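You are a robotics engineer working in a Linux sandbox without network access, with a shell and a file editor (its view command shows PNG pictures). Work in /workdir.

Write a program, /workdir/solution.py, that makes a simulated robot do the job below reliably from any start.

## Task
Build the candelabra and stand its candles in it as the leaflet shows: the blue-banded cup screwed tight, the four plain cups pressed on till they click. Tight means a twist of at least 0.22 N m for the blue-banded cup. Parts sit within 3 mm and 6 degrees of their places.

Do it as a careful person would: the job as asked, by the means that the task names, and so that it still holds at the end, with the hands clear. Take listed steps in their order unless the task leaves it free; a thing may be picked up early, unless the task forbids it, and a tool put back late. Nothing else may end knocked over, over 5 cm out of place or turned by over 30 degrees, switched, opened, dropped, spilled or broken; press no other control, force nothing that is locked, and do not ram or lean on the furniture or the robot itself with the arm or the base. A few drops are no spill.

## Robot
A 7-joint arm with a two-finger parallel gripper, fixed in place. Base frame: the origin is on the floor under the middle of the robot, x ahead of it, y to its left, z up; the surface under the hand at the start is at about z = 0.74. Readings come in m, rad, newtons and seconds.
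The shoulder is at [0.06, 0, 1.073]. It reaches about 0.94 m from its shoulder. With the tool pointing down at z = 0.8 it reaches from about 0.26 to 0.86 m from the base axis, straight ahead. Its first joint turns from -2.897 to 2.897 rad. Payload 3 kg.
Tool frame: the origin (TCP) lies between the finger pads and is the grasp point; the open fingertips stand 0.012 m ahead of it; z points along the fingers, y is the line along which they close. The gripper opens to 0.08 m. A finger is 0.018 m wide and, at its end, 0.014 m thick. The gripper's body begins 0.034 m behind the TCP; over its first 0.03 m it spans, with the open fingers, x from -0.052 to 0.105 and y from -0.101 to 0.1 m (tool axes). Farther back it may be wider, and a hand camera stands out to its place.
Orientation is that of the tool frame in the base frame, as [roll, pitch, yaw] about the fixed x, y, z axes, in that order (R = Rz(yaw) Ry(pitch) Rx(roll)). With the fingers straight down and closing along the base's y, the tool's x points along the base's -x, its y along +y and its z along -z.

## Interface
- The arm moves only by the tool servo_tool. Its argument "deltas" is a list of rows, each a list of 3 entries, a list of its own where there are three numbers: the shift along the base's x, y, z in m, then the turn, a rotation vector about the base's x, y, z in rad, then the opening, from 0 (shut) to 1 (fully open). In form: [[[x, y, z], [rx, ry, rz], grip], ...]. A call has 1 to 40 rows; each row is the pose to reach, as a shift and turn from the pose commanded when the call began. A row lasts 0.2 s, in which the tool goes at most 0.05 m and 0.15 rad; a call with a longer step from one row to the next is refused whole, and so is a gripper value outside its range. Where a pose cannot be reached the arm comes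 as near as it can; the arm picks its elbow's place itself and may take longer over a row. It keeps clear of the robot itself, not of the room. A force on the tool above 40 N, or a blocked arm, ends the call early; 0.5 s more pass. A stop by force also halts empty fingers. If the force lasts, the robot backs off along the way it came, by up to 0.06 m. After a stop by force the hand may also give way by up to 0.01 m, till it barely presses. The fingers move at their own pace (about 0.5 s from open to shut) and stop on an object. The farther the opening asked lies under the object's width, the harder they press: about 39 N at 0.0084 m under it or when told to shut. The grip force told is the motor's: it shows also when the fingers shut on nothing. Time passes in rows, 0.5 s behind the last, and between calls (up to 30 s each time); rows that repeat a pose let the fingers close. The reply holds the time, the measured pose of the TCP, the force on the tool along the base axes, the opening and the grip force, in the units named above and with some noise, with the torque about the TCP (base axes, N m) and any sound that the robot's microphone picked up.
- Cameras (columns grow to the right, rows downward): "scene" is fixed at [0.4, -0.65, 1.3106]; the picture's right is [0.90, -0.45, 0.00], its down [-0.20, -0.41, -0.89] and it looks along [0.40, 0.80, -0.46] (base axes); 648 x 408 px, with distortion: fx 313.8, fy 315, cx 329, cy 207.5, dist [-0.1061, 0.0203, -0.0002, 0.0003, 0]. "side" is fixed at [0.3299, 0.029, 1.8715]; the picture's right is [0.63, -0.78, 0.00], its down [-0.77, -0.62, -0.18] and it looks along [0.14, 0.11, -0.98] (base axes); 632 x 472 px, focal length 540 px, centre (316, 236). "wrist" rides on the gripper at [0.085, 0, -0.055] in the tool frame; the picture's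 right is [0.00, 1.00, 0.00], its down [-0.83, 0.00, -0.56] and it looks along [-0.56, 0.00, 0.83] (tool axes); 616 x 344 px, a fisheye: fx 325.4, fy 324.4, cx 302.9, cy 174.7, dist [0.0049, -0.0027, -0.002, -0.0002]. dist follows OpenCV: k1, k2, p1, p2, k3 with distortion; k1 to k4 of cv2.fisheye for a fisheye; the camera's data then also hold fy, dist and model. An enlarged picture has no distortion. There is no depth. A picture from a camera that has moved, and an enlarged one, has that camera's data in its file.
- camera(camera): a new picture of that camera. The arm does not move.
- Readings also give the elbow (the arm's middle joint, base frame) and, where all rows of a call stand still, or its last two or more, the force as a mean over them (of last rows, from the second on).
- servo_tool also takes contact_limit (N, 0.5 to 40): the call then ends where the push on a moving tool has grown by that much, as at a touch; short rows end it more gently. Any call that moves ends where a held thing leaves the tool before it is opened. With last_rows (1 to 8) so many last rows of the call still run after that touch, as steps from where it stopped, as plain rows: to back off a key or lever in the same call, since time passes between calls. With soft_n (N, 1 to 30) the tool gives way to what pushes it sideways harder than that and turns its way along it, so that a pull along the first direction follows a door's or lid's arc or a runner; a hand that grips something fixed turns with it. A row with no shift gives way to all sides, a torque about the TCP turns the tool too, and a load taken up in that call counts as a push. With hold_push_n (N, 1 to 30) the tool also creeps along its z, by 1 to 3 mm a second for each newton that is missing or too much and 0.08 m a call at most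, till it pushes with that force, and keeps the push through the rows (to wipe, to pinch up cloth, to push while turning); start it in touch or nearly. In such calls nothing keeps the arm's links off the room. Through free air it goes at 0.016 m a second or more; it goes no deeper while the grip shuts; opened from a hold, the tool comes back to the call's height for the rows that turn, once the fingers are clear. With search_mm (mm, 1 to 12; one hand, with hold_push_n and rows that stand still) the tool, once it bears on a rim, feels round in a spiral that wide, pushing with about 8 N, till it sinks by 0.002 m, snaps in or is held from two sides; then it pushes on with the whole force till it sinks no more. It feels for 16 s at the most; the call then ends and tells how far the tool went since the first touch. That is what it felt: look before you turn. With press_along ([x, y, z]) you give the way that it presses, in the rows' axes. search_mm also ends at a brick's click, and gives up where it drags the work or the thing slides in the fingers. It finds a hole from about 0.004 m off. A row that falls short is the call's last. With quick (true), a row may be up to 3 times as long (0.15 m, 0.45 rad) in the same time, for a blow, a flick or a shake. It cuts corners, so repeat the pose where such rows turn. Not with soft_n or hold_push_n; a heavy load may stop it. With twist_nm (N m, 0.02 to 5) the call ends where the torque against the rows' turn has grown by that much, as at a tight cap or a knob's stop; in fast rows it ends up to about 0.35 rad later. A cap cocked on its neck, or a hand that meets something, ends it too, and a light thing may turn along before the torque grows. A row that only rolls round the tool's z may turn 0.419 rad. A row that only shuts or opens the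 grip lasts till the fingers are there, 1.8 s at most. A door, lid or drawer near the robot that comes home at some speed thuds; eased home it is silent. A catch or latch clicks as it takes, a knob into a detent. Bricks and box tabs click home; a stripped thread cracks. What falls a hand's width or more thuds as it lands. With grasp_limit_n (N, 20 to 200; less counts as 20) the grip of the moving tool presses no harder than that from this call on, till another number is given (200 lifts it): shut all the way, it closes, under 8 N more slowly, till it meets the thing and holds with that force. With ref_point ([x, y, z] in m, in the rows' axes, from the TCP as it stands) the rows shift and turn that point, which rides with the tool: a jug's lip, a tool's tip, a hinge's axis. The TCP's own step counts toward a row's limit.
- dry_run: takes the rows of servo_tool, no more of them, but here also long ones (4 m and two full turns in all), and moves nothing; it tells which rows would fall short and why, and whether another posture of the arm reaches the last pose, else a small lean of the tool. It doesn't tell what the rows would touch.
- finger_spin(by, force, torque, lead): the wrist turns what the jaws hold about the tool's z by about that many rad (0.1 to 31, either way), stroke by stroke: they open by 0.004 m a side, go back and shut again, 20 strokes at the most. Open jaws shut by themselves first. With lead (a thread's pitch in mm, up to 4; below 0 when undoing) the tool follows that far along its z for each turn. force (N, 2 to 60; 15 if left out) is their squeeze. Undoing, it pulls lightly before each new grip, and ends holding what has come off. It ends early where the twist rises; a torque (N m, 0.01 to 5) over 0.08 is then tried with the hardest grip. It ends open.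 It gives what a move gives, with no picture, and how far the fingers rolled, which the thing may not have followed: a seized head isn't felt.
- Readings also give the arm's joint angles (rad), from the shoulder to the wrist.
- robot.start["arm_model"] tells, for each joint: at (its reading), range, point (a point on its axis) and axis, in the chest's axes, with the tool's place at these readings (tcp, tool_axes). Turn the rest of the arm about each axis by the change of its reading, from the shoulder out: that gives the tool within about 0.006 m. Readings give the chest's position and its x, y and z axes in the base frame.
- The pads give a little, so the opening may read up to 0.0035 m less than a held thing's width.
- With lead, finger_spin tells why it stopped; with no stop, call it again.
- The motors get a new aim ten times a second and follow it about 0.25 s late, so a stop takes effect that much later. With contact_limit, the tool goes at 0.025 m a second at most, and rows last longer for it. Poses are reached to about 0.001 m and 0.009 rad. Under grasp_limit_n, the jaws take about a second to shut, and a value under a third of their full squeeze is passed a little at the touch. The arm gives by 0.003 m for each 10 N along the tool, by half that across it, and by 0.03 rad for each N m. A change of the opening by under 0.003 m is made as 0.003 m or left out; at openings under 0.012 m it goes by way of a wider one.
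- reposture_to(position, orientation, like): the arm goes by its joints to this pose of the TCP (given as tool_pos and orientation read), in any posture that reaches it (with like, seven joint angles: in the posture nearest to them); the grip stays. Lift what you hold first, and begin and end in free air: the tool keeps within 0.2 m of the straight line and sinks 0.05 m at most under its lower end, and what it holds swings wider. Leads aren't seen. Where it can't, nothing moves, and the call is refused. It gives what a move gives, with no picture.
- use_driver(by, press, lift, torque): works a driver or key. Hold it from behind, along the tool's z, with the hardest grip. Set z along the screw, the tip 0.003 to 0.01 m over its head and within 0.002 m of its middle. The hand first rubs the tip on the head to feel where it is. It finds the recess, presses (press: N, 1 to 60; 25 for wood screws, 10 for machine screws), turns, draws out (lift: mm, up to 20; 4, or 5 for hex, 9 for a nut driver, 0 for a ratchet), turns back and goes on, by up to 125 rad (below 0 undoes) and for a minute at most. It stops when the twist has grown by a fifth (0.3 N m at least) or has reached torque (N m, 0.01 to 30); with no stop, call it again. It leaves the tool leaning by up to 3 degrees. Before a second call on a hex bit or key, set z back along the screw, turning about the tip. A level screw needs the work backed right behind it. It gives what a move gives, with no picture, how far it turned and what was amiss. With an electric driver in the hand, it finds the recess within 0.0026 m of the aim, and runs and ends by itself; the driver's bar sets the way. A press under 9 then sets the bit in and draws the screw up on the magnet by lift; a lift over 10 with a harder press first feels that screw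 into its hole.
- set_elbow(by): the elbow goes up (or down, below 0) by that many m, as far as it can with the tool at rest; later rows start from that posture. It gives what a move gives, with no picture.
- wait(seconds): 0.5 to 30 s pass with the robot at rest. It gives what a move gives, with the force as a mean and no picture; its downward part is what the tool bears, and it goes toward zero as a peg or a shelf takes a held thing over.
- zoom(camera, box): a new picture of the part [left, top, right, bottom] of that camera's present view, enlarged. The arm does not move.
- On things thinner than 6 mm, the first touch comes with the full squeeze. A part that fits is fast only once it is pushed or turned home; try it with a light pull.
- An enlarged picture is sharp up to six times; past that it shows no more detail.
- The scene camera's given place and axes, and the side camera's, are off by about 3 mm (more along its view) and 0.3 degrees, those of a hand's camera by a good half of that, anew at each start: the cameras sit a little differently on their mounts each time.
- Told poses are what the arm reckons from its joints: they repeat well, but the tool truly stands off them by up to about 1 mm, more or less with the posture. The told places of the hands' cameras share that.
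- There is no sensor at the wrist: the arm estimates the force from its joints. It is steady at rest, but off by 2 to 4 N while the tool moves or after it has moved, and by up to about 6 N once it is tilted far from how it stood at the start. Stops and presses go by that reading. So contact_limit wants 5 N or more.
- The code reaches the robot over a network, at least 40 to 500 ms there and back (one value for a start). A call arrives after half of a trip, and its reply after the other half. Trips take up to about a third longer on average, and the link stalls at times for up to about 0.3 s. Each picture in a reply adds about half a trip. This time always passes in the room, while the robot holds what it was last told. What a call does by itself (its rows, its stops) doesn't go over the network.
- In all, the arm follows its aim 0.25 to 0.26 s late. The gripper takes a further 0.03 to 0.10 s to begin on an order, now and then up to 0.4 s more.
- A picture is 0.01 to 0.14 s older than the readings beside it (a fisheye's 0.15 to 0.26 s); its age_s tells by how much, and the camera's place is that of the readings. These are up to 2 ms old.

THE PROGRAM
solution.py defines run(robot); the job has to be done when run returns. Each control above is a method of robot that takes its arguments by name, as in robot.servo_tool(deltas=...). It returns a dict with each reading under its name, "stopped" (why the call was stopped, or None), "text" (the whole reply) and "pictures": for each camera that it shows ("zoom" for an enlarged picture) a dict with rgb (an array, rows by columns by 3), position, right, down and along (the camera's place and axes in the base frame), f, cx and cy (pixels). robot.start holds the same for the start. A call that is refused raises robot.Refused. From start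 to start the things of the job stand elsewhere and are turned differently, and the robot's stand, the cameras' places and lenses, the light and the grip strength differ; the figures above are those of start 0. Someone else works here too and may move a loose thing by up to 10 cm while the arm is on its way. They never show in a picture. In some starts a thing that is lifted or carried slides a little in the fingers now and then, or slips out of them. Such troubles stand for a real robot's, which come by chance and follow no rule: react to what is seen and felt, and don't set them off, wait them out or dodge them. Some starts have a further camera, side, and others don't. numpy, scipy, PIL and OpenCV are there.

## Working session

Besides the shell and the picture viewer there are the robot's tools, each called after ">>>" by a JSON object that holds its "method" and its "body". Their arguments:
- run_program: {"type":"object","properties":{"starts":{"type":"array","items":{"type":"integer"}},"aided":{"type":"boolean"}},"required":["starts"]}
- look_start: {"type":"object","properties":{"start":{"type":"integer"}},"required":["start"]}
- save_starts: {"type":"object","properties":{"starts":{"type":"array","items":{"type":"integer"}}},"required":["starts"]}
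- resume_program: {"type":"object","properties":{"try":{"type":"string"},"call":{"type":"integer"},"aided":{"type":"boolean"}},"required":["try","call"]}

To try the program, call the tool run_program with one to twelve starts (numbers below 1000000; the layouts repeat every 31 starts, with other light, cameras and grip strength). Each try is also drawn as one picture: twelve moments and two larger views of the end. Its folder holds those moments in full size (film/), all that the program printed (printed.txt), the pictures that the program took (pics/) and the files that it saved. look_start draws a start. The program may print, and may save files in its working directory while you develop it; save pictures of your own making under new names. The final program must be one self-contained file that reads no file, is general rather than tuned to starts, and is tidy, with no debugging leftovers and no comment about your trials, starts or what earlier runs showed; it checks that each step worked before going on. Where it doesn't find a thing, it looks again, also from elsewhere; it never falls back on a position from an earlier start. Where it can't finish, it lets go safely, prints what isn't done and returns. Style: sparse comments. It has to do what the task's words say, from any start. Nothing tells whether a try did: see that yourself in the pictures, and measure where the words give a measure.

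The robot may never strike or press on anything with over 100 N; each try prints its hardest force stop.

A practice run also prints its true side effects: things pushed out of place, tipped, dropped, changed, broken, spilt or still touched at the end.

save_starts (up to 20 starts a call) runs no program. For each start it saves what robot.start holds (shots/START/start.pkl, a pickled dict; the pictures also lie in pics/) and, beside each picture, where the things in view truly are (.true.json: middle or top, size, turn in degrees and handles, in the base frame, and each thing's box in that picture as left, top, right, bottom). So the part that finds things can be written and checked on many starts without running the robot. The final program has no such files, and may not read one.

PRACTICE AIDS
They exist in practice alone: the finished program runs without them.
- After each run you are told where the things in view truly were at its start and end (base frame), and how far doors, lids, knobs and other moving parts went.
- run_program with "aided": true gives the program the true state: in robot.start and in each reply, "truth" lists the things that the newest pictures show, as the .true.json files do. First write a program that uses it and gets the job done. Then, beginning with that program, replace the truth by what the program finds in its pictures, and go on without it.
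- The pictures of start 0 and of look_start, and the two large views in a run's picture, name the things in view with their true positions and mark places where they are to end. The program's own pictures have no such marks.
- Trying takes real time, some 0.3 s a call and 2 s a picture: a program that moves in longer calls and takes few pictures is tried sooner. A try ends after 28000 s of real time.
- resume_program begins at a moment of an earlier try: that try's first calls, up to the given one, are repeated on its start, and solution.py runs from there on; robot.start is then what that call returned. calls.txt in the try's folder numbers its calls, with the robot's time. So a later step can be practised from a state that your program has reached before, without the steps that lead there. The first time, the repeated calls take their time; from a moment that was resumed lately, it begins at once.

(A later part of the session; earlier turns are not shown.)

```bash
cd /workdir && cat src/g_relief.py src/h_survey.py
```

```text
@cache
def hand_points(opening_mm):
    """Points on the hand's faces, in the tool's frame."""
    points = []
    for index, (middle, half, radius) in enumerate(zip(*hand_blocks(opening_mm * MM))):
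        pitch = (4 if index < 6 else 6 if radius < 30 * MM else 9) * MM
        ticks = [np.linspace(-size, size, int(2 * size / pitch) + 2) for size in half + radius]
        grid = np.stack(np.meshgrid(*ticks), -1).reshape(-1, 3)
        grid = grid[(np.abs(grid) > half + radius - 1e-6).any(1)]
        core = np.clip(grid, -half, half)
        points.append(middle + core + unit(grid - core) * radius)
    return np.vstack(points)


UNDERSIDE = on_sphere(360)[:200]
WRIST_SWEEP = np.array([level(a) * r + UP * z for r, z in [(r, -0.155) for r in np.arange(0.06, 0.2, 0.016)]
                        + [(0.19, z) for z in np.arange(-0.265, -0.16, 0.018)]
                        for a in np.arange(0, 2 * np.pi, 0.016 / r)])


class Relief:
    """The height of everything in the way, and how near the arm comes to it."""
    CELL = Plan.CELL / 2
    MARGINS = np.array([0, 3, 7, 14, 30]) * MM
    BLOCKED = 50

    def __init__(self, room, surfaces):
        self.corner, self.table, self.chain = room.plan.corner, room.table, room.arm.chain
        top = np.kron(room.fixed, np.ones((2, 2), np.float32))
        for points in surfaces:
            np.maximum.at(top, self.cells(points), (points[:, 2] - self.table).astype(np.float32))
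        self.top = top = np.where(top > 0, top, np.float32(-1))
        self.maps = [cv2.dilate(top, disc(m / self.CELL)) + self.table + MM + m / 4 for m in self.MARGINS]

    def cells(self, points):
        index = np.clip(((points[..., :2] - self.corner) / self.CELL + 1).astype(int), 0, 2 * Plan.CELLS - 1)
        return index[..., 1], index[..., 0]

    def within(self, points):
        """For each margin, how many of the points come that near to something."""
        cells = self.cells(points)
        return np.array([(points[..., 2] < top[cells]).sum(-1) for top in self.maps])

    def arm_within(self, q):
        """The same for the forearm in each posture, the table included."""
        points = self.chain.balls(q)[:, :, None] + Chain.BALLS[:, 2, None, None] * UNDERSIDE
        points = points.reshape(len(q), -1, 3)
        return self.within(points) + (points[..., 2] < self.table + self.MARGINS[:, None, None]).sum(-1)

    def risks(self, poses, opening, rise=0.06):
        """A cost for each pose of the hand: BLOCKED or more if it touches something,
        and far more if it, or the pose that much higher, is out of reach."""
        opening = np.broadcast_to(opening, len(poses))
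        q, slack = self.chain.solve(poses)
        slack = np.minimum(slack, self.chain.solve([pose.shifted(UP * rise) for pose in poses], q, 16)[1])
        risk = np.where(slack < 0.03, 10 * self.BLOCKED, 40 * np.maximum(0.3 - slack, 0))
        for i, near_arm in zip(np.nonzero(slack >= 0.03)[0], self.arm_within(q).T[slack >= 0.03]):
            hand = poses[i].point(hand_points(round(opening[i] / MM)))
            near_hand = self.within(hand)
            nearness = np.sqrt(near_hand) @ [4, 1.5, 0.5, 0.15, 0.03] + np.sqrt(near_arm) @ [6, 0, 0, 2, 0.7]
            touches = near_hand[0] + near_arm[2] > 0
            risk[i] += self.BLOCKED + nearness if touches else 30 * np.tanh(nearness / 30)
            risk[i] += 4 * self.BLOCKED * (hand[:, 2].min() < self.table + 1.8 * MM)
        return risk

    def passable(self, path, q, points):
        """Whether the arm, and points that ride with the tool, touch nothing once the path has left its start."""
        away = np.array([apart(pose.p, path[0].p) > 5 * MM for pose in path])
        swept = np.array([pose.point(points) for pose in path])
        return not (self.within(swept)[0] + self.arm_within(q)[0])[away].any()

    def crowding(self, path, q, points):
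        """How much of the arm, and of points that ride with the tool, comes near to something along a path."""
        swept = np.vstack([pose.point(points) for pose in path]) - UP * 10 * MM
        near_hand, near_arm = self.within(swept), self.arm_within(q).sum(1)
        return near_hand @ [100, 0, 30, 5, 1] + near_arm @ [300, 0, 0, 30, 0] + 100 * (swept[:, 2] < self.table).sum()


def looseness(part, rise=MM):
    """How a part at rest may differ from its pose."""
    if part.lying:
        return freedom(np.eye(3) * 5 * MM, unit([np.cross(UP, part.pose.axis), UP]) * 8 * DEG)
    turns = [UP * 8 * DEG] if part.kind.model is BRANCH else np.eye(3)[:2] * DEG
    return freedom(np.diag([5 * MM, 5 * MM, rise]), turns)


def bore(view, centre):
    """The ball's pose at centre. Its axis is the one about which its pattern repeats seven times."""
    axes, spots, toward = on_sphere(4000)[2000:], on_sphere(1000), unit(view.eye - centre)
    spots = spots[spots @ toward > 0.4]

    def likeness(angle):
        twins = spots @ turn(axes * angle)
        a, b = (lookup(view.tones, *view.project(centre + d * GLOBE.radius))[..., 2] for d in (spots, twins))
        a, b = (np.tanh((light - np.median(a)) / (a.std() + 0.05)) for light in (a, b))
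        both = (twins @ toward > 0.4) * (np.abs(axes @ spots.T) < 0.95)
        return (a * b * both).sum(1) / np.sqrt((a * a * both).sum(1) * (b * b * both).sum(1) + 100)

    scores = likeness(2 * np.pi / 7) - np.maximum(likeness(np.pi / 7), 0)
    axis = axes[scores.argmax()]
    R = turn(UP * heading(axis)) @ turn([0, np.arccos(axis[2]) * (axis[2] < 0.97), 0])
    return Match(Pose(centre - R[:, 2] * BALL.height / 2, R), scores.max())


def find_ball(view, centre, spread):
    starts = scan(view, GLOBE, [Pose(centre - UP * GLOBE.radius)], spread)
    globes = [refine([view], GLOBE, start, freedom(np.diag([5, 5, 1]) * MM)) for start in starts]
    matches = [bore(view, globe.pose.along(GLOBE.radius)) for globe in globes if globe.score > 0.4]
    return max(matches, key=lambda m: m.score, default=Match(Pose(centre), 0.0))


def has_colour(view, part, tone):
    """Whether what the view shows inside the part's outline is of its kind's colours."""
    u, v = view.project(part.surface)
    inside, mask = view.inside(u, v), np.zeros(view.rgb.shape[:2], bool)
    mask[v[inside].astype(int), u[inside].astype(int)] = True
    gap = 1.5 * MM / view.pixel(part.centre)
    mask = ~grown(~grown(mask, gap), 1.4 * gap)
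    if not mask.any():
        return False
    tones, glare = view.tones[mask] - tone, (view.rgb[mask].max(1) > 248).mean() > 0.2
    brass, blue = (tones[:, 1] - 0.9 * tones[:, 0] > 0.2).mean(), (tones[:, 1] < -0.08).mean()
    (red, yellow), light = np.median(tones[:, :2], axis=0), np.percentile(tones[:, 2], 90)
    return dict(brass=brass > (0.45 if part.kind.model is BRANCH else 0.8) and blue < 0.08,
                banded=brass > 0.2 and blue > 0.15,
                china=brass < 0.12 and blue > 0.04 and (glare or abs(red) < 0.1 and light > -0.4),
                blue=red < -0.09 and yellow < -0.15,
                cream=brass < 0.1 and blue < 0.3 and (glare or 0.03 < yellow < 0.2 and red < 0.15))[part.kind.colour]


class Room:
    """What is on the table: loose parts, parts already built in, and a height map of all else."""
    SAFE = 0.42

    def __init__(self, arm, camera):
        self.arm, self.camera = arm, camera
        self.loose, self.built, self.strangers = [], [], []
        self.table = self.plan = self.fixed = self.wood = self.top = None
        self.sector = np.array([-63, 117]) * DEG
        self.surveys = 0

    def relief(self, *without, extra=()):
        return Relief(self, [part.surface for part in self.loose + self.built if part not in without] + list(extra))

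    def hover(self, poses):
        """Goes, high over everything, to the first of the poses that is well in reach."""
        q, slack = self.arm.chain.solve(poses)
        for index in np.argsort(-np.minimum(slack, 0.2), kind="stable")[:3]:
            if slack[index] > 0.03 and self.arm.reposture(poses[index], q[index]):
                return True
        return False

    def sweep(self, table):
        """Pictures straight down from two arcs round the robot."""
        views, shoulder = [], self.arm.chain.shoulder
        angles = np.arange(self.sector[0], self.sector[1] + DEG, 18 * DEG) + (0, 6, -6)[self.surveys % 3] * DEG
        for reach, facings, arc in ((0.45, (90, 0, -90), angles), (0.75, (165, 195, -110), angles[:0:-1] - 9 * DEG)):
            for angle in arc:
                point = at_height(shoulder + reach * level(angle), table)
                if self.hover([self.camera.aimed(point, 0.56, angle + facing * DEG) for facing in facings]):
                    views.append(self.camera.wide())
        return views

    def zoom_on(self, point, radius):
        """An enlarged slanting picture of a place, taken from high up."""
        outward = heading(point - self.arm.chain.shoulder)
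        poses = [self.camera.aimed(point, (self.table + 0.52 - point[2]) / np.cos(slant * DEG),
                                   outward + facing * DEG, slant * DEG)
                 for slant in (28, 15) for facing in np.roll([20, 90, -50, 150, 190], -self.surveys)]
        return self.camera.close(point, radius) if self.hover(poses) else None

    def guesses(self, kind, place, lean):
        """Poses that a part with its middle near place may have."""
        on_wood = int(self.plan.at(self.wood, place))
        if lean == 0:
            yaws = np.arange(0, 90, 3) if kind.model is BRANCH else [0]
            return [Pose(at_height(place, self.table + kind.perch[on_wood] * MM), turn(UP * a * DEG)) for a in yaws]
        return [resting(kind, place, self.table + 8 * MM * on_wood, lean * DEG, toward * DEG)
                for toward in range(0, 360, 15 if lean < 180 else 360)]

    def matches(self, view, place, kind, lean):
        if kind.model is BALL:
            return [find_ball(view, at_height(place, self.table + 17 * MM), 0.02)]
        starts = scan(view, kind.model, self.guesses(kind, place, lean), 0.045 if kind.model is CANDLE and lean else 0.018)
        return [refine([view], kind.model, start, looseness(Part(kind, start), 3 * MM)) for start in starts]

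    def recognise(self, view, place, kinds):
        """The part of one of these kinds that the view shows at place, if any."""
        best, merit = None, 0.0
        for kind in kinds:
            for lean in kind.rests + (76, 100, 55, 115) * (kind.model in (CUP, BLUE_CUP)):
                if merit > 0.17 and lean not in kind.rests or lean and (kind.model is BALL or merit and kind.model is CANDLE):
                    continue
                for match in self.matches(view, place, kind, lean):
                    if match.score - kind.least > merit and has_colour(view, Part(kind, match.pose), self.plan.tone):
                        best, merit = Part(kind, match.pose), match.score - kind.least
        if best:
            ray = best.centre - view.eye
            sunk = self.table - best.surface[:, 2].min()
            best.pose = best.pose.shifted(ray / ray[2] * max(sunk, 0))
        return best

    def identify(self, place, kinds):
        size = max(max(kind.model.radius, kind.model.height * 0.6) for kind in kinds)
        view = self.zoom_on(at_height(place, self.table + min(size * 0.6, 0.05)), size + 20 * MM)
        return view and self.recognise(view, place, kinds)

    def add(self, part):
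        """Takes a part into the stock, unless it is known already."""
        new = bool(part) and all(apart(part.centre, other.centre) > 12 * MM for other in self.loose + self.built)
        self.loose += [part] * new
        return new

    def find_again(self, lost):
        """Looks for a part below where it fell."""
        self.arm.rise_to(self.table + self.SAFE)
        return self.add(self.identify(at_height(lost.centre, 0), [lost.kind]))

    def footprint(self, part, margin):
        mask = np.zeros(self.fixed.shape, bool)
        mask[self.plan.cells(part.surface)] = True
        return grown(ndimage.binary_fill_holes(mask), margin / Plan.CELL)

    def candidates(self, place, radius, brass):
        """The kinds of part that a patch of that size and colour can be."""
        ring = np.array([[level((a + 90 * k) * DEG) for k in range(4)] for a in range(0, 90, 2)])
        share = self.plan.at(brass, place + ring * radius * 0.7).mean()
        if radius > 40 * MM:
            return [KINDS["foot"]] if share > 0.3 else []
        spokes = self.plan.at(grown(self.fixed > 10 * MM, 3), place + np.multiply.outer([0.035, 0.055, 0.075], ring))
        sizes = {"stem": (15, 40), "pan": (18, 40), "ball": (11, 26), "plain cup": (7, 26), "blue-banded cup": (9, 26),
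                 "collar": (7, 26), "blue candle": (0, 18), "cream candle": (0, 18)}
        if spokes.mean((0, 2)).max() > 0.9:
            sizes = {"branch": (9, 40), **sizes}
        shares = dict(brass=(0.2, 1), banded=(0, 0.95))
        return [KINDS[name] for name, (low, high) in sizes.items() if low * MM <= radius <= high * MM
                and np.clip(share, *shares.get(KINDS[name].colour, (0, 0.4))) == share]

    def survey(self, thorough=False):
        """Looks over the whole table and takes stock."""
        guess = self.table or self.arm.robot.start["tool_pos"][2] - 0.295
        self.arm.rise_to(guess + self.SAFE)
        self.arm.fingers(Arm.OPEN)
        self.chart(self.sweep(guess), guess)
        self.take_stock(thorough)
        self.surveys += 1

    def chart(self, views, guess):
        self.plan = plan = Plan(views, self.arm.chain.shoulder)
        self.table = self.table or plan.table_level(guess, views)
        self.fixed, self.wood = plan.heights(self.table), plan.boards(self.table + 8 * MM)
        self.top = plan.table_top(self.table)

    def take_stock(self, thorough):
        plan, earlier, self.loose = self.plan, self.loose, []
        brass = plan.share("brass", self.table + 16 * MM)
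        things = (self.fixed > 10 * MM) | (brass > 0.7)
        broad = grown(~grown(~things, 11), 16) & ~grown(~grown(brass < 0.3, 2), 3)
        things &= (~broad | (brass > 0.7)) & grown(self.top, 5) & (plan.distances(self.arm.chain.shoulder) < 0.97)
        for part in self.built[:1]:
            things &= ~self.footprint(part, 7 * MM)
        while True:
            depth = ndimage.distance_transform_edt(things) * Plan.CELL
            depth *= (depth > 7 * MM) | (self.fixed > 70 * MM)
            if not depth.any():
                break
            cell = np.unravel_index((cv2.blur(depth, (3, 3)) * (depth > 0)).argmax(), depth.shape)
            place, radius = plan.place(cell), depth[cell]
            kinds = self.candidates(place, radius, brass)
            part = next((p for p in earlier if apart(p.centre, place) < 9 * MM and p not in self.loose), None)
            if not part and kinds and (thorough or all(apart(place, other) > 0.01 for other in self.strangers)):
                part = self.identify(place, kinds)
            things &= ~grown(plan.spot(cell), radius / Plan.CELL + (0 if part else 2))
            if self.add(part):
                things &= ~self.footprint(part, 7 * MM)
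            else:
                self.strangers.append(place)
        self.leave_only_fixtures()

    def leave_only_fixtures(self):
        """Takes the known parts out of the height map, and puts in the wooden holders and their pegs."""
        board = self.wood & grown(~grown(~self.wood, 18), 28)
        brass = np.max([self.plan.share("brass", self.table + h * MM) for h in (12, 16, 20)], axis=0)
        pegs = board & (brass > 0.25)
        for part in self.loose + self.built:
            self.fixed[self.footprint(part, 8 * MM)] = 0
            pegs &= ~self.footprint(part, 4 * MM)
            if part.kind.model is PAN and self.plan.at(board, part.centre):
                pegs |= self.plan.spot(self.plan.cells(part.centre))
        pale = self.wood | grown(~grown(self.fixed < 0.12, 5), 25)
        empty = (self.plan.votes("plain", self.table + 8 * MM) > 1)
        self.fixed *= large_patches((self.fixed > 0) & (pale | ~empty), 8)
        self.fixed = np.maximum(self.fixed, np.select([grown(pegs, 1), board, self.wood], [26 * MM, 8 * MM, 25 * MM]))

    def clearings(self, part, count=5):
        """The freest places of the table within easy reach, away from the candelabra."""
        reach = self.plan.distances(self.arm.chain.shoulder)
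        free = self.top & (self.fixed == 0) & (self.plan.distances(self.built[0].centre) > 0.125)
        for other in self.loose:
            if other is not part:
                free &= ~self.footprint(other, 0)
        room = ndimage.distance_transform_edt(free) * Plan.CELL * (reach > 0.3) * (reach < 0.75)
        places = []
        while len(places) < count and room.max() > 30 * MM:
            places.append(self.plan.place(np.unravel_index(room.argmax(), room.shape)))
            room *= self.plan.distances(places[-1]) > 0.06
        return places
```

```bash
cd /workdir && cat src/i_hand.py
```

```text
class Misjudged(Trouble):
    """From close by, a part turns out to stand or lie otherwise than was thought."""


class Grip(NamedTuple):
    """The hand's pose and opening round a part, and the part's pose in the tool's frame once it is held."""
    pose: Pose = None
    opening: float = 0.0
    hold: Pose = None
    cost: float = np.inf


def girth(kind, hold):
    return kind.model.height if abs(hold.axis[1]) > 0.7 else kind.span * MM


def jaws(kind, hold):
    return girth(kind, hold) + (24 if kind.model is BRANCH else 10) * MM


def grips(part, tilts):
    """The ways to take a part with these tilts of the hand. A lying part may also be taken askew or by its ends."""
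    kind, toward = part.kind, heading(-part.pose.axis)
    if part.lying:
        ways = [(toward, tilt, 0, kind.grip * MM) for tilt in tilts if tilt]
        for side in (0, np.pi) if 0 in tilts else ():
            ways += [(toward + side, 0, skew * DEG, kind.grip * MM) for skew in (0, 15, -15, 30, -30)]
            if kind.model in (CUP, BLUE_CUP) and abs(part.pose.axis[2]) < 0.3:
                ways.append((toward + side + np.pi / 2, 0, 0, kind.model.height / 2))
    elif kind.model is BRANCH:
        ways = [(heading(part.pose.R[:, 0]) + a * DEG, 0, 0, kind.grip * MM) for a in range(45, 360, 90)]
    else:
        ways = [(a * DEG, tilt, 0, kind.grip * MM) for tilt in tilts for a in range(0, 360, 15)]
    found = []
    for facing, tilt, skew, height in ways:
        R, point = tool_axes(facing, tilt * DEG), part.pose.along(height)
        for higher in (0, 3, 6):
            pose = Pose(point + UP * higher * MM - R[:, 2] * Hand.PAD, R)
            hold = pose.inverse() @ part.pose
            cost = 1.5 * higher + 20 * abs(skew) + abs(tilt - tilts[0]) / 3 + 8 * abs(hold.axis[1])
            opening = min(Arm.OPEN, jaws(kind, hold) + 22 * MM * abs(skew))
            found.append(Grip(pose.turned(UP * skew, point), opening, hold, cost))
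    return found


def alike(a, b):
    """Whether two poses are turned about the same way."""
    return np.trace(a.R.T @ b.R) > 2.85


def squared(hold):
    """The same hold of a round part, rolled so that its x axis is on the side the fingers point to."""
    x = unit(np.cross(hold.axis, np.cross([1e-3, 0, 1], hold.axis)))
    return Pose(hold.p, np.c_[x, np.cross(hold.axis, x), hold.axis])


def remembered(outlook):
    """Works an outlook out only once for holds that are much alike."""
    known = {}

    def recall(hold):
        key = tuple(np.round(hold.axis, 1))
        if key not in known:
            known[key] = outlook(hold)
        return known[key]

    return recall


class Hand:
    """Looks at parts, takes them, carries them and puts them down."""
    PAD = 3 * MM
    HOVER = 55 * MM
    TURNING = (30, 20, 10)

    def __init__(self, arm, camera, room):
        self.arm, self.camera, self.room = arm, camera, room
        self.part = self.hold = None
        self.failed = []

    def lowest_route(self, relief, goal):
        points, routes = hand_points(round(self.arm.width / MM))[::3], []
        if self.part:
            points = np.vstack([points, self.hold.point(self.part.kind.model.surface[::7])])
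        base = max(self.arm.pose.p[2], goal.p[2])
        for z in np.arange(base, max(base + 0.01, self.room.table + 0.5), 0.04):
            path, q = self.arm.route(goal, z)
            if relief.passable(path, q, points):
                routes.append((relief.crowding(path, q, np.vstack([points, WRIST_SWEEP])), path))
                if not routes[-1][0]:
                    break
        if not routes:
            raise OutOfReach("there is no free way")
        return min(routes, key=lambda route: route[0])[1]

    def can_sink(self, relief, goal):
        """Whether the arm, in the posture that it has come to, gets down to goal as freely as was planned."""
        arm = self.arm
        way = [Pose(p, goal.R) for p in np.linspace(goal.p, arm.pose.p, 6)]
        (q, slack), planned = arm.chain.solve(way, arm.q, 7), arm.chain.solve(way)[0]
        if slack.min() < 0.02 or abs(q[0, 2] - planned[0, 2]) > (1.3 if self.part else 0.7):
            return False
        return (relief.arm_within(q).sum(1) <= 1.5 * relief.arm_within(planned).sum(1))[:4].all()

    def travel(self, goal, sink=HOVER):
        """Goes up, across and down to goal, in a posture from which the hand can sink that much farther."""
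        arm, relief, safe = self.arm, self.room.relief(), self.room.table + Room.SAFE
        (q,), (slack,) = arm.chain.solve([goal])
        if slack < 0:
            raise OutOfReach("the place is out of reach")
        try:
            arm.move(*self.lowest_route(relief, goal))
            twisted = not self.can_sink(relief, goal.shifted(-UP * sink))
        except OutOfReach:
            twisted = True
        if twisted:
            (top, _), highest = arm.lifted(goal, q, safe)
            arm.rise_to(safe)
            if not arm.reposture(*highest):
                raise Trouble("the arm found no way there")
            arm.move(top, goal)
        elif np.linalg.norm(arm.pose.p - goal.p) > 2 * MM:
            arm.move(goal)

    def risks(self, relief, poses, opening, rise=HOVER):
        """Costs of poses, with those set back that went wrong before or lie far from the present one."""
        risk = relief.risks(poses, opening, rise)
        for i, pose in enumerate(poses):
            risk[i] += 0.6 * np.arccos(np.clip((np.trace(pose.R.T @ self.arm.pose.R) - 1) / 2, -1, 1))
            failures = sum(apart(pose.p, bad.p) < 12 * MM and alike(pose, bad) for bad in self.failed)
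            risk[i] += min(9 * failures, 15)
        return risk

    def sight(self, part, spread, free, turns=(0,), on_pin=False):
        """Finds a part anew near where it is thought to be: beside it or, on a pin, above it."""
        model = part.kind.model
        view = self.camera.close(part.centre, np.hypot(model.radius, model.height / 2) + spread)
        poses = [part.pose.turned(UP * a * DEG, part.centre) for a in turns]
        ways = [UP, view.camera.R[:, 0] / 2] if on_pin else np.eye(3)[:2]
        if model is BALL and not on_pin:
            match = find_ball(view, part.centre, spread)
        else:
            match = locate([view], model, poses, free, spread, ways)
        return match.pose if match.score > part.kind.least else None

    def face(self, part, distance, slant, other_than=()):
        """Brings the camera to where it has a free view of a part."""
        relief, point = self.room.relief(), part.centre
        poses = [self.camera.aimed(point, distance + farther, a * DEG, (slant - less) * DEG)
                 for farther, less in ((0, 0), (0.05, 14), (0.15, 14)) for a in range(0, 360, 20)]
        risk = self.risks(relief, poses, self.arm.width, 0)
        risk = np.where(risk < Relief.BLOCKED, risk + np.repeat([0, 6, 12], 18), np.inf)
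        for i, pose in enumerate(poses):
            ray = unit(pose.point(self.camera.mount.p) - point)
            risk[i] += 15 * relief.within(point + np.outer(np.arange(0.06, 0.2, 0.004), ray))[2].any()
            risk[i] += 12 * any(pose.R[:, 1] @ seen.R[:, 1] > 0.5 for seen in other_than)
        if risk.min() == np.inf:
            raise Trouble(f"the {part.kind.name} cannot be looked at")
        self.travel(poses[risk.argmin()], 0)
        return poses[risk.argmin()]

    def best_grip(self, part, tilts, outlook=None, relief=None):
        """The grip that costs least, together with the outlook of what it is taken for."""
        options = grips(part, tilts)
        risk = self.risks(relief or self.room.relief(part), [g.pose for g in options], [g.opening for g in options])
        best = Grip()
        for i in np.argsort(risk + [grip.cost for grip in options]):
            cost = risk[i] + options[i].cost
            if risk[i] < Relief.BLOCKED and cost < best.cost:
                cost += outlook(options[i].hold) if outlook else 0
                best = min(best, options[i]._replace(cost=cost), key=lambda grip: grip.cost)
        return best

    def grasp(self, part, tilts, outlook=None):
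        """Shuts the fingers on a part, after a last look from just above it."""
        arm, kind = self.arm, part.kind
        for looks in range(4):
            grip = self.best_grip(part, tilts, outlook)
            if grip.pose is None:
                raise Trouble(f"the {kind.name} cannot be gripped")
            above = grip.pose.shifted(UP * self.HOVER)
            if looks and np.linalg.norm(above.p - arm.pose.p) < 15 * MM and alike(above, arm.pose):
                break
            self.failed.append(grip.pose)
            self.travel(above)
            self.failed.pop()
            pose = self.sight(part, 12 * MM, looseness(part), (0, -7, 7) if part.lying or kind.model is BRANCH else (0,))
            if pose is None:
                self.room.loose.remove(part)
                raise Trouble(f"the {kind.name} is no longer where it was")
            part.pose, earlier = pose, part.pose
            if abs(pose.axis @ earlier.axis) < 0.9:
                raise Misjudged(f"the {kind.name} has rolled over")
        else:
            raise Trouble(f"no grip on the {kind.name} could be settled on")
        self.failed.append(grip.pose)
        arm.opening = grip.opening
        arm.move(above, above)
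        if arm.feel(grip.pose, 8, 0.025):
            arm.rise(self.HOVER)
            raise Trouble(f"the fingers met something beside the {kind.name}")
        arm.fingers(0)
        if not -7 * MM < arm.width - girth(kind, grip.hold) < 3 * MM:
            arm.fingers(grip.opening)
            arm.rise(self.HOVER)
            raise Trouble(f"the fingers missed the {kind.name}")
        self.room.loose.remove(part)
        self.part, self.hold = part, grip.hold
        self.failed.pop()

    def take(self, part, tilts, outlook):
        self.grasp(part, tilts, outlook)
        self.arm.rise(self.HOVER, 0.06)

    def review(self):
        """Sees how the held part sits in the fingers."""
        arm, kind = self.arm, self.part.kind
        model = BARE_CANDLE if kind.model is CANDLE else kind.model
        if arm.width < kind.span * MM / 2:
            raise Dropped(f"the {kind.name} slipped out of the fingers")
        size = np.hypot(model.radius, model.height / 2)
        view = self.camera.close(arm.pose.point(self.hold.along(model.height / 2)), min(size, 0.06) + 8 * MM)
        pose, pads, (x, y, z) = arm.pose @ self.hold, arm.pose.along(self.PAD), arm.pose.R.T
        free = freedom([x * MM, y * MM / 2, z * 2 * MM], [x * DEG * (3 if model is PAN else 1), y * 4 * DEG, z * 2 * DEG],
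                       pose.along(model.height / 2) - pads)
        starts = [pose.turned((y * pitch + x * roll) * DEG, pads) for pitch in (0, -3, 3, -6, 6, -10, 10, -15, 15, -22, 22)
                  for roll in ((0, -4, 4, -8, 8) if model is PAN else (0,))]
        matches = [refine([view], model, start, free) for start in [pose] + scan(view, model, starts, 8 * MM, [z, y / 8])]
        match = max(matches[1:], key=lambda m: m.score, default=matches[0])
        match = match if match.score > matches[0].score + 0.03 else matches[0]
        if match.score < 0.8 * kind.least:
            raise Trouble(f"the {kind.name} does not show in the fingers as it should")
        self.hold = arm.pose.inverse() @ match.pose

    def aligned(self, hand, goal):
        """The pose next to hand that puts the held part's bottom and axis onto goal's."""
        part = hand @ self.hold
        swing = Rotation.align_vectors([goal.axis], [part.axis])[0].as_rotvec()
        return hand.turned(swing, part.p).shifted(goal.p - part.p)

    def release(self, rise=HOVER):
        """Opens the fingers and leaves the part where it is."""
        part, part.pose = self.part, self.arm.pose @ self.hold
        self.part = None
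        self.arm.fingers(jaws(part.kind, self.hold))
        self.arm.rise(rise)
        return part

    def best_rest(self, part, hold, lean, tilts, extra=()):
        """Where to put a part down with that lean, so that it can be taken with these tilts of the hand."""
        relief, opening, best = self.room.relief(part, extra=extra), jaws(part.kind, hold), (np.inf, None, None)
        for rank, place in enumerate(self.room.clearings(part)):
            if 1.5 * rank > best[0]:
                break
            rests = [resting(part.kind, place, self.room.table, lean * DEG, a * DEG) for a in range(0, 360, 20)]
            if 25 < lean < 155:
                after = [grips(Part(part.kind, rest), tilts[:1])[1] for rest in rests]
                later = relief.risks([grip.pose for grip in after], after[0].opening)
            else:
                later = np.full(len(rests), self.best_grip(Part(part.kind, rests[0]), tilts, None, relief).cost)
            for drop in (0, 3, 6, 12, 21):
                poses = [rest.shifted(UP * drop * MM) @ squared(hold).inverse() for rest in rests]
                risk = self.risks(relief, poses, opening)
                cost = np.where((risk < Relief.BLOCKED) & (later < Relief.BLOCKED), risk + later, np.inf)
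                cost += 1.5 * rank + 2 * drop
                if cost.min() < best[0]:
                    best = cost.min(), poses[cost.argmin()], rests[cost.argmin()].shifted(UP * drop * MM)
                if best[0] < 2 * drop + 20:
                    break
        return best

    def put_down(self, lean, tilts, extra=(), look=True):
        _, pose, rest = self.best_rest(self.part, self.hold, lean, tilts, extra)
        if pose is None:
            raise Trouble(f"there is no free place for the {self.part.kind.name}")
        self.travel(pose.shifted(UP * self.HOVER))
        if look:
            self.review()
        pose = self.aligned(pose, rest)
        lowest = pose.point(hand_points(round(jaws(self.part.kind, self.hold) / MM)))[:, 2].min()
        pose = pose.shifted(UP * max(-0.5 * MM, self.room.table + 1.5 * MM - lowest))
        self.arm.move(pose.shifted(UP * 10 * MM), speed=0.08)
        self.arm.feel(pose, 7, 0.01)
        part = self.release()
        part.pose = resting(part.kind, part.centre, self.room.table, lean * DEG, heading(part.pose.axis))
        self.room.loose.append(part)
```

```bash
cd /workdir && cat src/j_job.py
```

```text
class Slot(NamedTuple):
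    """A place in the candelabra, on the rod or on an arm. Heights are over the table, in mm:
    of the seated part, of the pin that it goes onto or into, and the lowest that the rod leaves the hand."""
    name: str
    height: float
    arm: int = None
    pin: Shape = ROD
    pin_height: float = 0
    lowest: float = 0

    @property
    def kind(self):
        return KINDS[self.name]

    @property
    def depth(self):
        """From where the part meets the pin down to its seat."""
        return self.pin.height + (self.pin_height - self.height) * MM

    def __str__(self):
        return f"{self.name} " + ("in the middle" if self.arm is None else f"on arm {self.arm + 1}")


LEAFLET = [Slot("stem", 28, lowest=101), Slot("collar", 98), Slot("branch", 112, lowest=158), Slot("ball", 142),
           Slot("pan", 174), Slot("blue-banded cup", 178.2),
           *(Slot("pan", 132, arm, SEAT, 112) for arm in range(4)),
           *(Slot("plain cup", 136.3, arm, PEG, 112) for arm in range(4)),
           *(Slot("blue candle", 153, arm, CUP, 136.3) for arm in range(4)),
           Slot("cream candle", 195, None, BLUE_CUP, 178.2)]
BRANCH_SLOT = LEAFLET[2]
ANY_TILT = (0, 12, -12, 22, -22, -39)


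class Job:
    ATTEMPTS = 9

    def __init__(self, robot):
        self.arm = Arm(robot)
        self.camera = Camera(self.arm)
        self.room = Room(self.arm, self.camera)
        self.hand = Hand(self.arm, self.camera, self.room)
        self.foot, self.staged, self.placed, self.fast, self.done = None, None, {}, set(), []
        self.faults = Trouble, robot.Refused, ValueError, IndexError

    def build(self):
        self.persist(self.get_ready)
        self.persist(self.make_room)
        for _ in range(3):
            for slot in LEAFLET:
                if slot not in self.done:
                    self.persist(self.fit, slot)
                    self.done.append(slot)
            self.persist(self.look_over)
            if len(self.done) == len(LEAFLET):
                return

    def leave(self):
        """Lets go of what is held and takes the hand up and away."""
        with suppress(*self.faults):
            self.let_go()
        with suppress(*self.faults):
            if self.hand.part:
                self.arm.feel(self.arm.pose.shifted(-UP * Room.SAFE), 6)
                self.hand.release()
            self.arm.rise_to((self.room.table or self.arm.pose.p[2]) + Room.SAFE)

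    def persist(self, step, *arguments):
        for attempt in range(self.ATTEMPTS):
            try:
                if attempt:
                    self.recover(attempt)
                return step(*arguments, attempt)
            except self.faults as why:
                print(*(f"{argument}:" for argument in arguments), why)
        raise Trouble("too many attempts")

    def recover(self, attempt):
        """Frees the hand and finds out how things lie now."""
        lost = self.let_go()
        if self.foot and not (lost and self.room.find_again(lost)):
            self.follow_foot()
            self.room.survey(thorough=attempt > 1)

    def let_go(self):
        """Puts down whatever is still held. Gives the part that has slipped out, if any."""
        arm, hand = self.arm, self.hand
        arm.note(arm.robot.wait(seconds=0.5))
        if hand.part and arm.width < hand.part.kind.span * MM / 2:
            return hand.release()
        if hand.part:
            hand.part.pose = arm.pose @ hand.hold
            hand.put_down(hand.part.rest, ANY_TILT, look=False)
        return None

    def drift(self, by):
        """Notes that the candelabra has slid over the table."""
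        for part in self.room.built:
            part.pose = part.pose.shifted(at_height(by, 0))

    def follow_foot(self):
        self.arm.rise_to(self.room.table + Room.SAFE)
        view = self.room.zoom_on(self.foot.pose.p, 0.18)
        free = freedom(np.eye(3)[:2] * 5 * MM)
        if view and refine([view], FOOT, self.foot.pose, free, 4 * MM).score < 0.3:
            match = locate([view], FOOT, [self.foot.pose], free, 0.11)
            if match.score > 0.45:
                self.drift(match.pose.p - self.foot.pose.p)

    def follow_arms(self):
        """Finds how the branch is turned, from its ends and what they carry."""
        branch, seen = self.placed[BRANCH_SLOT], []
        tops = {slot.arm: (slot.kind.model, slot.height - BRANCH_SLOT.height) for slot in self.done}
        ends = [(*tops.get(arm, (SEAT, 0)), end) for arm, end in enumerate(ARM_ENDS)]
        crown = Part(Kind("branch", Group(*((shape, end + UP * z) for shape, z, end in ends)), "", 0.42), branch.pose)
        free = freedom(np.diag([2, 2, 1]) * MM, [UP * 8 * DEG])
        for _ in range(3):
            seen.append(self.hand.face(crown, 0.3, 25, seen))
            pose = self.hand.sight(crown, 6 * MM, free, range(-45, 45, 2))
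            if pose is not None:
                by = UP * heading(branch.pose.R.T @ pose.R[:, 0])
                for part in self.room.built:
                    part.pose = part.pose.turned(by, branch.pose.p)
                return

    def get_ready(self, attempt):
        """Checks the camera, surveys the table and measures the foot."""
        arm, room = self.arm, self.room
        arm.fingers(Arm.OPEN)
        arm.rise_to(arm.robot.start["tool_pos"][2] + 0.12)
        if not self.camera.calibrate() and attempt < 2:
            arm.move(arm.pose.turned(UP * 0.6, arm.pose.p))
            raise Trouble("the fingers did not show clearly")
        room.survey(thorough=attempt > 0)
        foot = next((part for part in room.loose if part.kind.model is STAND), None)
        if not foot:
            raise Trouble("the foot was not found")
        seen, views = [], []
        for _ in range(2):
            seen.append(self.hand.face(foot, 0.3, 35, seen))
            views.append(self.camera.close(foot.centre, 0.11))
        free = freedom(np.eye(3) * 5 * MM)
        rim = locate(views, FOOT, [foot.pose], free, 10 * MM)
        starts = [rim.pose.shifted(UP * z * MM) for z in (0, -2, 2, -4, 4)]
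        match = max((refine(views, ROD, start, free) for start in starts), key=lambda m: m.score)
        if min(rim.score, match.score) < foot.kind.least:
            raise Trouble("the foot is no longer where it was")
        room.loose.remove(foot)
        for part in room.loose:
            part.pose = part.pose.shifted(UP * (match.pose.p[2] - room.table))
        self.foot, foot.pose, room.table, room.built = foot, match.pose, match.pose.p[2], [foot]

    def make_room(self, attempt):
        """Moves the parts away that the arms will overhang."""
        room, hand = self.room, self.hand
        rings = np.array([level(a * DEG) * r for a in range(360) for r in np.arange(0, 0.118, 0.002)])
        crown = [at_height(self.foot.centre, room.table + 0.175) + rings]
        for part in [p for p in room.loose if p.kind.name not in ("stem", "collar", "branch")]:
            if apart(part.centre, self.foot.centre) < 0.22:
                if hand.best_grip(part, ANY_TILT, None, room.relief(part, extra=crown)).cost > 30:
                    self.shift(part, ANY_TILT, part.rest, ANY_TILT, crown)

    def shift(self, part, tilts, lean, later, extra=(), limit=np.inf):
        """Takes a part to a clearing and leaves it there with that lean. Tells whether there was a way."""
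        outlook = remembered(lambda hold: self.hand.best_rest(part, hold, lean, later, extra)[0])
        if self.hand.best_grip(part, tilts, outlook).cost >= limit:
            return False
        self.hand.take(part, tilts, outlook)
        self.hand.put_down(lean, later, extra)
        return True

    def bring_on(self, part):
        """One move toward having a part upright and free to take. Tells whether there was one."""
        if part.upright:
            return self.shift(part, ANY_TILT, 0, part.kind.tilts)
        if not part.lying:
            return self.shift(part, Hand.TURNING, 90, Hand.TURNING)
        if part is not self.staged:
            if self.shift(part, Hand.TURNING, 0, part.kind.tilts, limit=20):
                return True
            if self.shift(part, ANY_TILT, part.rest, Hand.TURNING):
                self.staged = part
                return True
        self.staged = None
        return self.shift(part, Hand.TURNING, 0, part.kind.tilts)

    def unblock(self, part):
        """Moves a neighbour that keeps the fingers from a part."""
        for other in sorted(self.room.loose, key=lambda p: apart(p.centre, part.centre))[1:4]:
            if self.hand.best_grip(part, ANY_TILT, None, self.room.relief(part, other)).pose is not None:
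                if self.shift(other, ANY_TILT, other.rest, ANY_TILT):
                    return True
        return False

    def fetch(self, slot):
        kind, hand = slot.kind, self.hand
        for _ in range(8):
            parts = [part for part in self.room.loose if part.kind is kind]
            if not parts:
                raise Trouble(f"no {kind.name} was found")
            outlook = remembered(lambda hold: self.placing(slot, hold)[0])
            costs = [hand.best_grip(part, kind.tilts, outlook).cost if part.upright else np.inf for part in parts]
            with suppress(Misjudged):
                if min(costs) < np.inf:
                    return hand.take(parts[np.argmin(costs)], kind.tilts, outlook)
                parts.sort(key=lambda part: hand.best_grip(part, Hand.TURNING).cost)
                if not any(map(self.bring_on, parts)) and not any(map(self.unblock, parts)):
                    break
        raise Trouble(f"the {kind.name} cannot be gripped")

    def seat(self, slot):
        place = self.foot.pose.p if slot.arm is None else self.placed[BRANCH_SLOT].pose.point(ARM_ENDS[slot.arm] * MM)
        return Pose(at_height(place, self.room.table + slot.height * MM))

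    def placing(self, slot, hold):
        """The cost and the hand's pose of the best way to bring a part so held to its seat."""
        seat = self.seat(slot)
        outward = heading(seat.p - self.arm.chain.shoulder)
        turns = range(45, 360, 90) if slot.name == "branch" else range(0, 360, 15)
        poses = [seat.turned(UP * (outward + a * DEG), seat.p) @ hold.inverse() for a in turns]
        short = max(0, self.room.table + slot.lowest * MM - poses[0].p[2])
        relief = self.room.relief(*([self.foot] if slot.arm is None else []))
        risk = self.hand.risks(relief, [pose.shifted(UP * short) for pose in poses], jaws(slot.kind, hold),
                               slot.depth + 0.045 - short)
        return risk.min() if risk.min() < Relief.BLOCKED else np.inf, poses[risk.argmin()]

    def lookout(self, slot, pose, tip):
        """A pose over the seat from which the camera sees past the held part to the pin's tip."""
        hand, ahead = self.hand, level(heading(-pose.R[:, 0]))
        held = hand.hold.point(slot.kind.model.surface[::5])
        shifts = [ahead * a + pose.R[:, 1] * b for a in np.arange(-1, 5) * 0.015 for b in (0, -0.025, 0.025, -0.045, 0.045)]
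        poses = [pose.shifted(UP * (slot.depth + 0.04) + shift) for shift in shifts]
        risk = self.room.relief().risks(poses, self.arm.width, 0)
        cost = np.where(risk < Relief.BLOCKED, risk + 100 * np.linalg.norm(shifts, axis=1), np.inf)
        for i, above in enumerate(poses):
            eye = above.point(self.camera.mount.p)
            gap = np.linalg.norm(np.cross(above.point(held) - eye, unit(tip - eye)), axis=1).min()
            cost[i] += 4 * max(0, 15 - gap / MM)
        if cost.min() == np.inf:
            raise Trouble(f"the place for the {slot.name} cannot be looked at")
        return poses[cost.argmin()]

    def find_seat(self, slot, pose):
        """Looks at the held part, and at the pin from above it."""
        hand, seat = self.hand, self.seat(slot)
        pin = Part(Kind("pin", slot.pin, "", 0.4), seat.shifted(UP * (slot.pin_height - slot.height) * MM))
        tip = pin.pose.along(slot.pin.height)
        above = self.lookout(slot, pose, tip)
        hand.travel(above, above.p[2] - max(pose.p[2], self.room.table + slot.lowest * MM))
        hand.review()
        view = self.camera.close(tip - UP * 8 * MM, 20 * MM + slot.pin.radius)
        match = locate([view], slot.pin, [pin.pose], freedom(np.diag([2, 2, 0.3]) * MM), 7 * MM)
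        if match.score < pin.kind.least:
            raise Trouble(f"the place for the {slot.name} is not where it was")
        self.drift(match.pose.p - seat.p)

    def above_seat(self, slot):
        return self.arm.pose.point(self.hand.hold.p)[2] - self.seat(slot).p[2]

    def lower(self, slot):
        """Lets the held part down its pin. Tells whether it got as far as it should."""
        arm = self.arm
        end = max(-1.5 * MM, self.above_seat(slot) + self.room.table + slot.lowest * MM - arm.pose.p[2])
        for height, speed in ((slot.depth - 6 * MM, 0.008), (end + 6 * MM, 0.022), (end, 0.008)):
            way = self.above_seat(slot) - max(height, end)
            if way > MM and arm.feel(arm.pose.shifted(-UP * way), 7, speed):
                break
        return self.above_seat(slot) < end + {"blue-banded cup": 12.5, "plain cup": 8.5}.get(slot.name, 5) * MM

    def insert(self, slot):
        arm, hand = self.arm, self.hand
        for ahead, aside in ((0, 0), (0, 0), (1.4, 0), (-1.4, 0), (0, 1.4), (0, -1.4)):
            cost, pose = self.placing(slot, hand.hold)
            if cost == np.inf:
                raise Trouble(f"the hand cannot get to the {slot}")
            nudge = (level(heading(-pose.R[:, 0])) * ahead + pose.R[:, 1] * aside) * MM
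            hand.failed.append(pose)
            self.find_seat(slot, pose)
            pose = hand.aligned(pose, self.seat(slot).shifted(nudge))
            arm.move(pose.shifted(UP * (slot.depth + 0.025)), pose.shifted(UP * (slot.depth + 6 * MM)), speed=0.06)
            if self.lower(slot):
                hand.failed.pop()
                return
            arm.rise(slot.depth + 0.03 - self.above_seat(slot), 0.04)
        raise Trouble(f"the {slot.name} does not go on")

    def screw(self):
        """Turns the held cup down until it has twice in a row taken the full twist."""
        arm, start, tight = self.arm, self.arm.pose, 0
        for _ in range(9):
            z = np.clip(arm.pose.p[2], start.p[2] - 7 * MM, start.p[2])
            if arm.width > self.hand.part.kind.span * MM + 5 * MM:
                back = np.linspace(0, arm.q[6] + 1.2, 6)[1:]
                arm.opening = arm.width
                arm.move(*(Pose(at_height(start.p, z), turn(UP * angle) @ arm.pose.R) for angle in back))
            reply = arm.note(arm.robot.finger_spin(by=10, force=25, torque=0.34, lead=1.25))
            tight = tight + 1 if "rose to the torque" in reply["text"] else 0
            if tight == 2:
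                return True
        return False

    def unscrew(self):
        for _ in range(3):
            self.arm.note(self.arm.robot.finger_spin(by=-12, force=30, torque=0.6, lead=-1.25))
            if self.arm.width < self.hand.part.kind.span * MM + 3 * MM:
                return
        self.hand.release()
        raise Trouble("the cup does not come off")

    def press(self):
        """Pushes down, harder and harder, until there is a click."""
        arm, clicks = self.arm, self.arm.clicks
        for force in (12, 15, 18, 21, 24, 27, 31):
            if arm.clicks == clicks:
                arm.run([arm.pose] * 8, hold_push_n=force, press_along=(-UP).tolist())
        arm.run([arm.pose] * 6, hold_push_n=4, press_along=(-UP).tolist())

    def press_rim(self, slot):
        """Presses a cup home with the fingertips on its rim."""
        arm, hand, cup = self.arm, self.hand, self.placed[slot]
        poses = [Pose(cup.pose.along(CUP.height + 12 * MM), tool_axes(a * DEG)) for a in range(0, 360, 15)]
        pose = poses[hand.risks(self.room.relief(cup), poses, 14 * MM).argmin()]
        hand.travel(pose.shifted(UP * Hand.HOVER))
        arm.fingers(14 * MM)
        if arm.feel(pose.shifted(-UP * 4 * MM), 6, 0.015):
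            self.press()
            self.fast.add(slot)
        arm.rise(Hand.HOVER)

    def enter(self, slot, part):
        """Notes that a part is on its pin or, without a part, that the pin is empty."""
        self.placed[slot] = part
        self.room.built = [self.foot, *filter(None, self.placed.values())]

    def inspect(self, slot):
        """Looks at a part on its pin, if need be from several sides. Tells whether it is there."""
        part, seen, branch = self.placed.get(slot) or Part(slot.kind, self.seat(slot)), [], slot.name == "branch"
        free = freedom(np.diag([1, 1, 3]) * MM, [(2 * DEG, 0, 0), (0, 2 * DEG, 0), UP * branch * 8 * DEG])
        self.enter(slot, part)
        for _ in range(3):
            seen.append(self.hand.face(part, 0.27 if branch else 0.19, 45, seen))
            pose = self.hand.sight(part, 8 * MM, free, range(-45, 45, 3) if branch else (0,), True)
            if pose is not None and apart(pose.p, self.seat(slot).p) < 6 * MM:
                self.drift((pose.p - self.seat(slot).p) * ("cup" in slot.name))
                part.pose = pose
                return True
        return False

    def seated(self, slot):
        pose = self.placed[slot].pose
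        return pose.p[2] < self.seat(slot).p[2] + 2.5 * MM and pose.lean < 5 * DEG

    def finished(self, slot):
        return self.seated(slot) and (slot in self.fast or "cup" not in slot.name)

    def lacking(self, slot):
        """Whether too few parts lie about for this place and the like ones still to be filled."""
        needed = sum(other.name == slot.name and other not in self.done for other in LEAFLET)
        return sum(part.kind is slot.kind for part in self.room.loose) < needed

    def retake(self, slot):
        """Grips a part that is on its pin but not home, and sets it on again."""
        arm, part = self.arm, self.placed[slot]
        self.enter(slot, None)
        self.room.loose.append(part)
        self.hand.grasp(part, part.kind.tilts)
        if slot.name == "blue-banded cup" and slot in self.fast:
            self.unscrew()
        elif "cup" in slot.name:
            return self.lower(slot)
        self.fast.discard(slot)
        arm.rise(slot.depth + 0.03 - self.above_seat(slot), 0.04)
        self.insert(slot)

    def fasten(self, slot):
        """Screws or presses the held part home, if it is a cup, and lets go of it."""
        clicks = self.arm.clicks
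        try:
            if slot.name == "blue-banded cup" and self.screw():
                self.fast.add(slot)
            if slot.name == "plain cup":
                self.press()
        finally:
            if slot.name == "plain cup" and self.arm.clicks > clicks:
                self.fast.add(slot)
            part = self.hand.part
            self.enter(slot, part)
            self.hand.release()
            part.pose = Pose(self.seat(slot).p, turn(UP * heading(part.pose.R[:, 0])))

    def fit(self, slot, attempt):
        """Brings one part into its place, makes it fast there, and checks it."""
        if slot.arm is not None and (attempt or self.done[-1].name == "blue-banded cup"):
            self.follow_arms()
        if not (attempt and (self.placed.get(slot) or self.lacking(slot)) and self.inspect(slot)):
            self.enter(slot, None)
            self.fast.discard(slot)
            self.fetch(slot)
            self.insert(slot)
            self.fasten(slot)
        elif self.finished(slot):
            return
        elif slot.name == "plain cup" and self.seated(slot):
            self.press_rim(slot)
        else:
            self.retake(slot)
            self.fasten(slot)
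        if not (self.inspect(slot) and self.finished(slot)):
            raise Trouble("it is not home yet")

    def look_over(self, attempt):
        """A last look from above. Candles that do not show in their places are inspected, or done again."""
        self.arm.rise_to(self.room.table + Room.SAFE)
        view = self.room.zoom_on(self.foot.pose.along(0.2), 0.13)
        for slot in LEAFLET[-5:]:
            match = view and refine([view], CANDLE, self.placed[slot].pose, freedom(np.eye(3) * MM))
            if not (match and match.score > 0.5 or self.inspect(slot) and self.finished(slot)):
                self.done.remove(slot)


def run(robot):
    job = Job(robot)
    try:
        job.build()
    except Trouble as why:
        print("Giving up:", why)
    finally:
        job.leave()
        missing = [str(slot) for slot in LEAFLET if slot not in job.done]
        print("Not done: " + ", ".join(missing) if missing else "The candelabra is built and its candles stand.")
```

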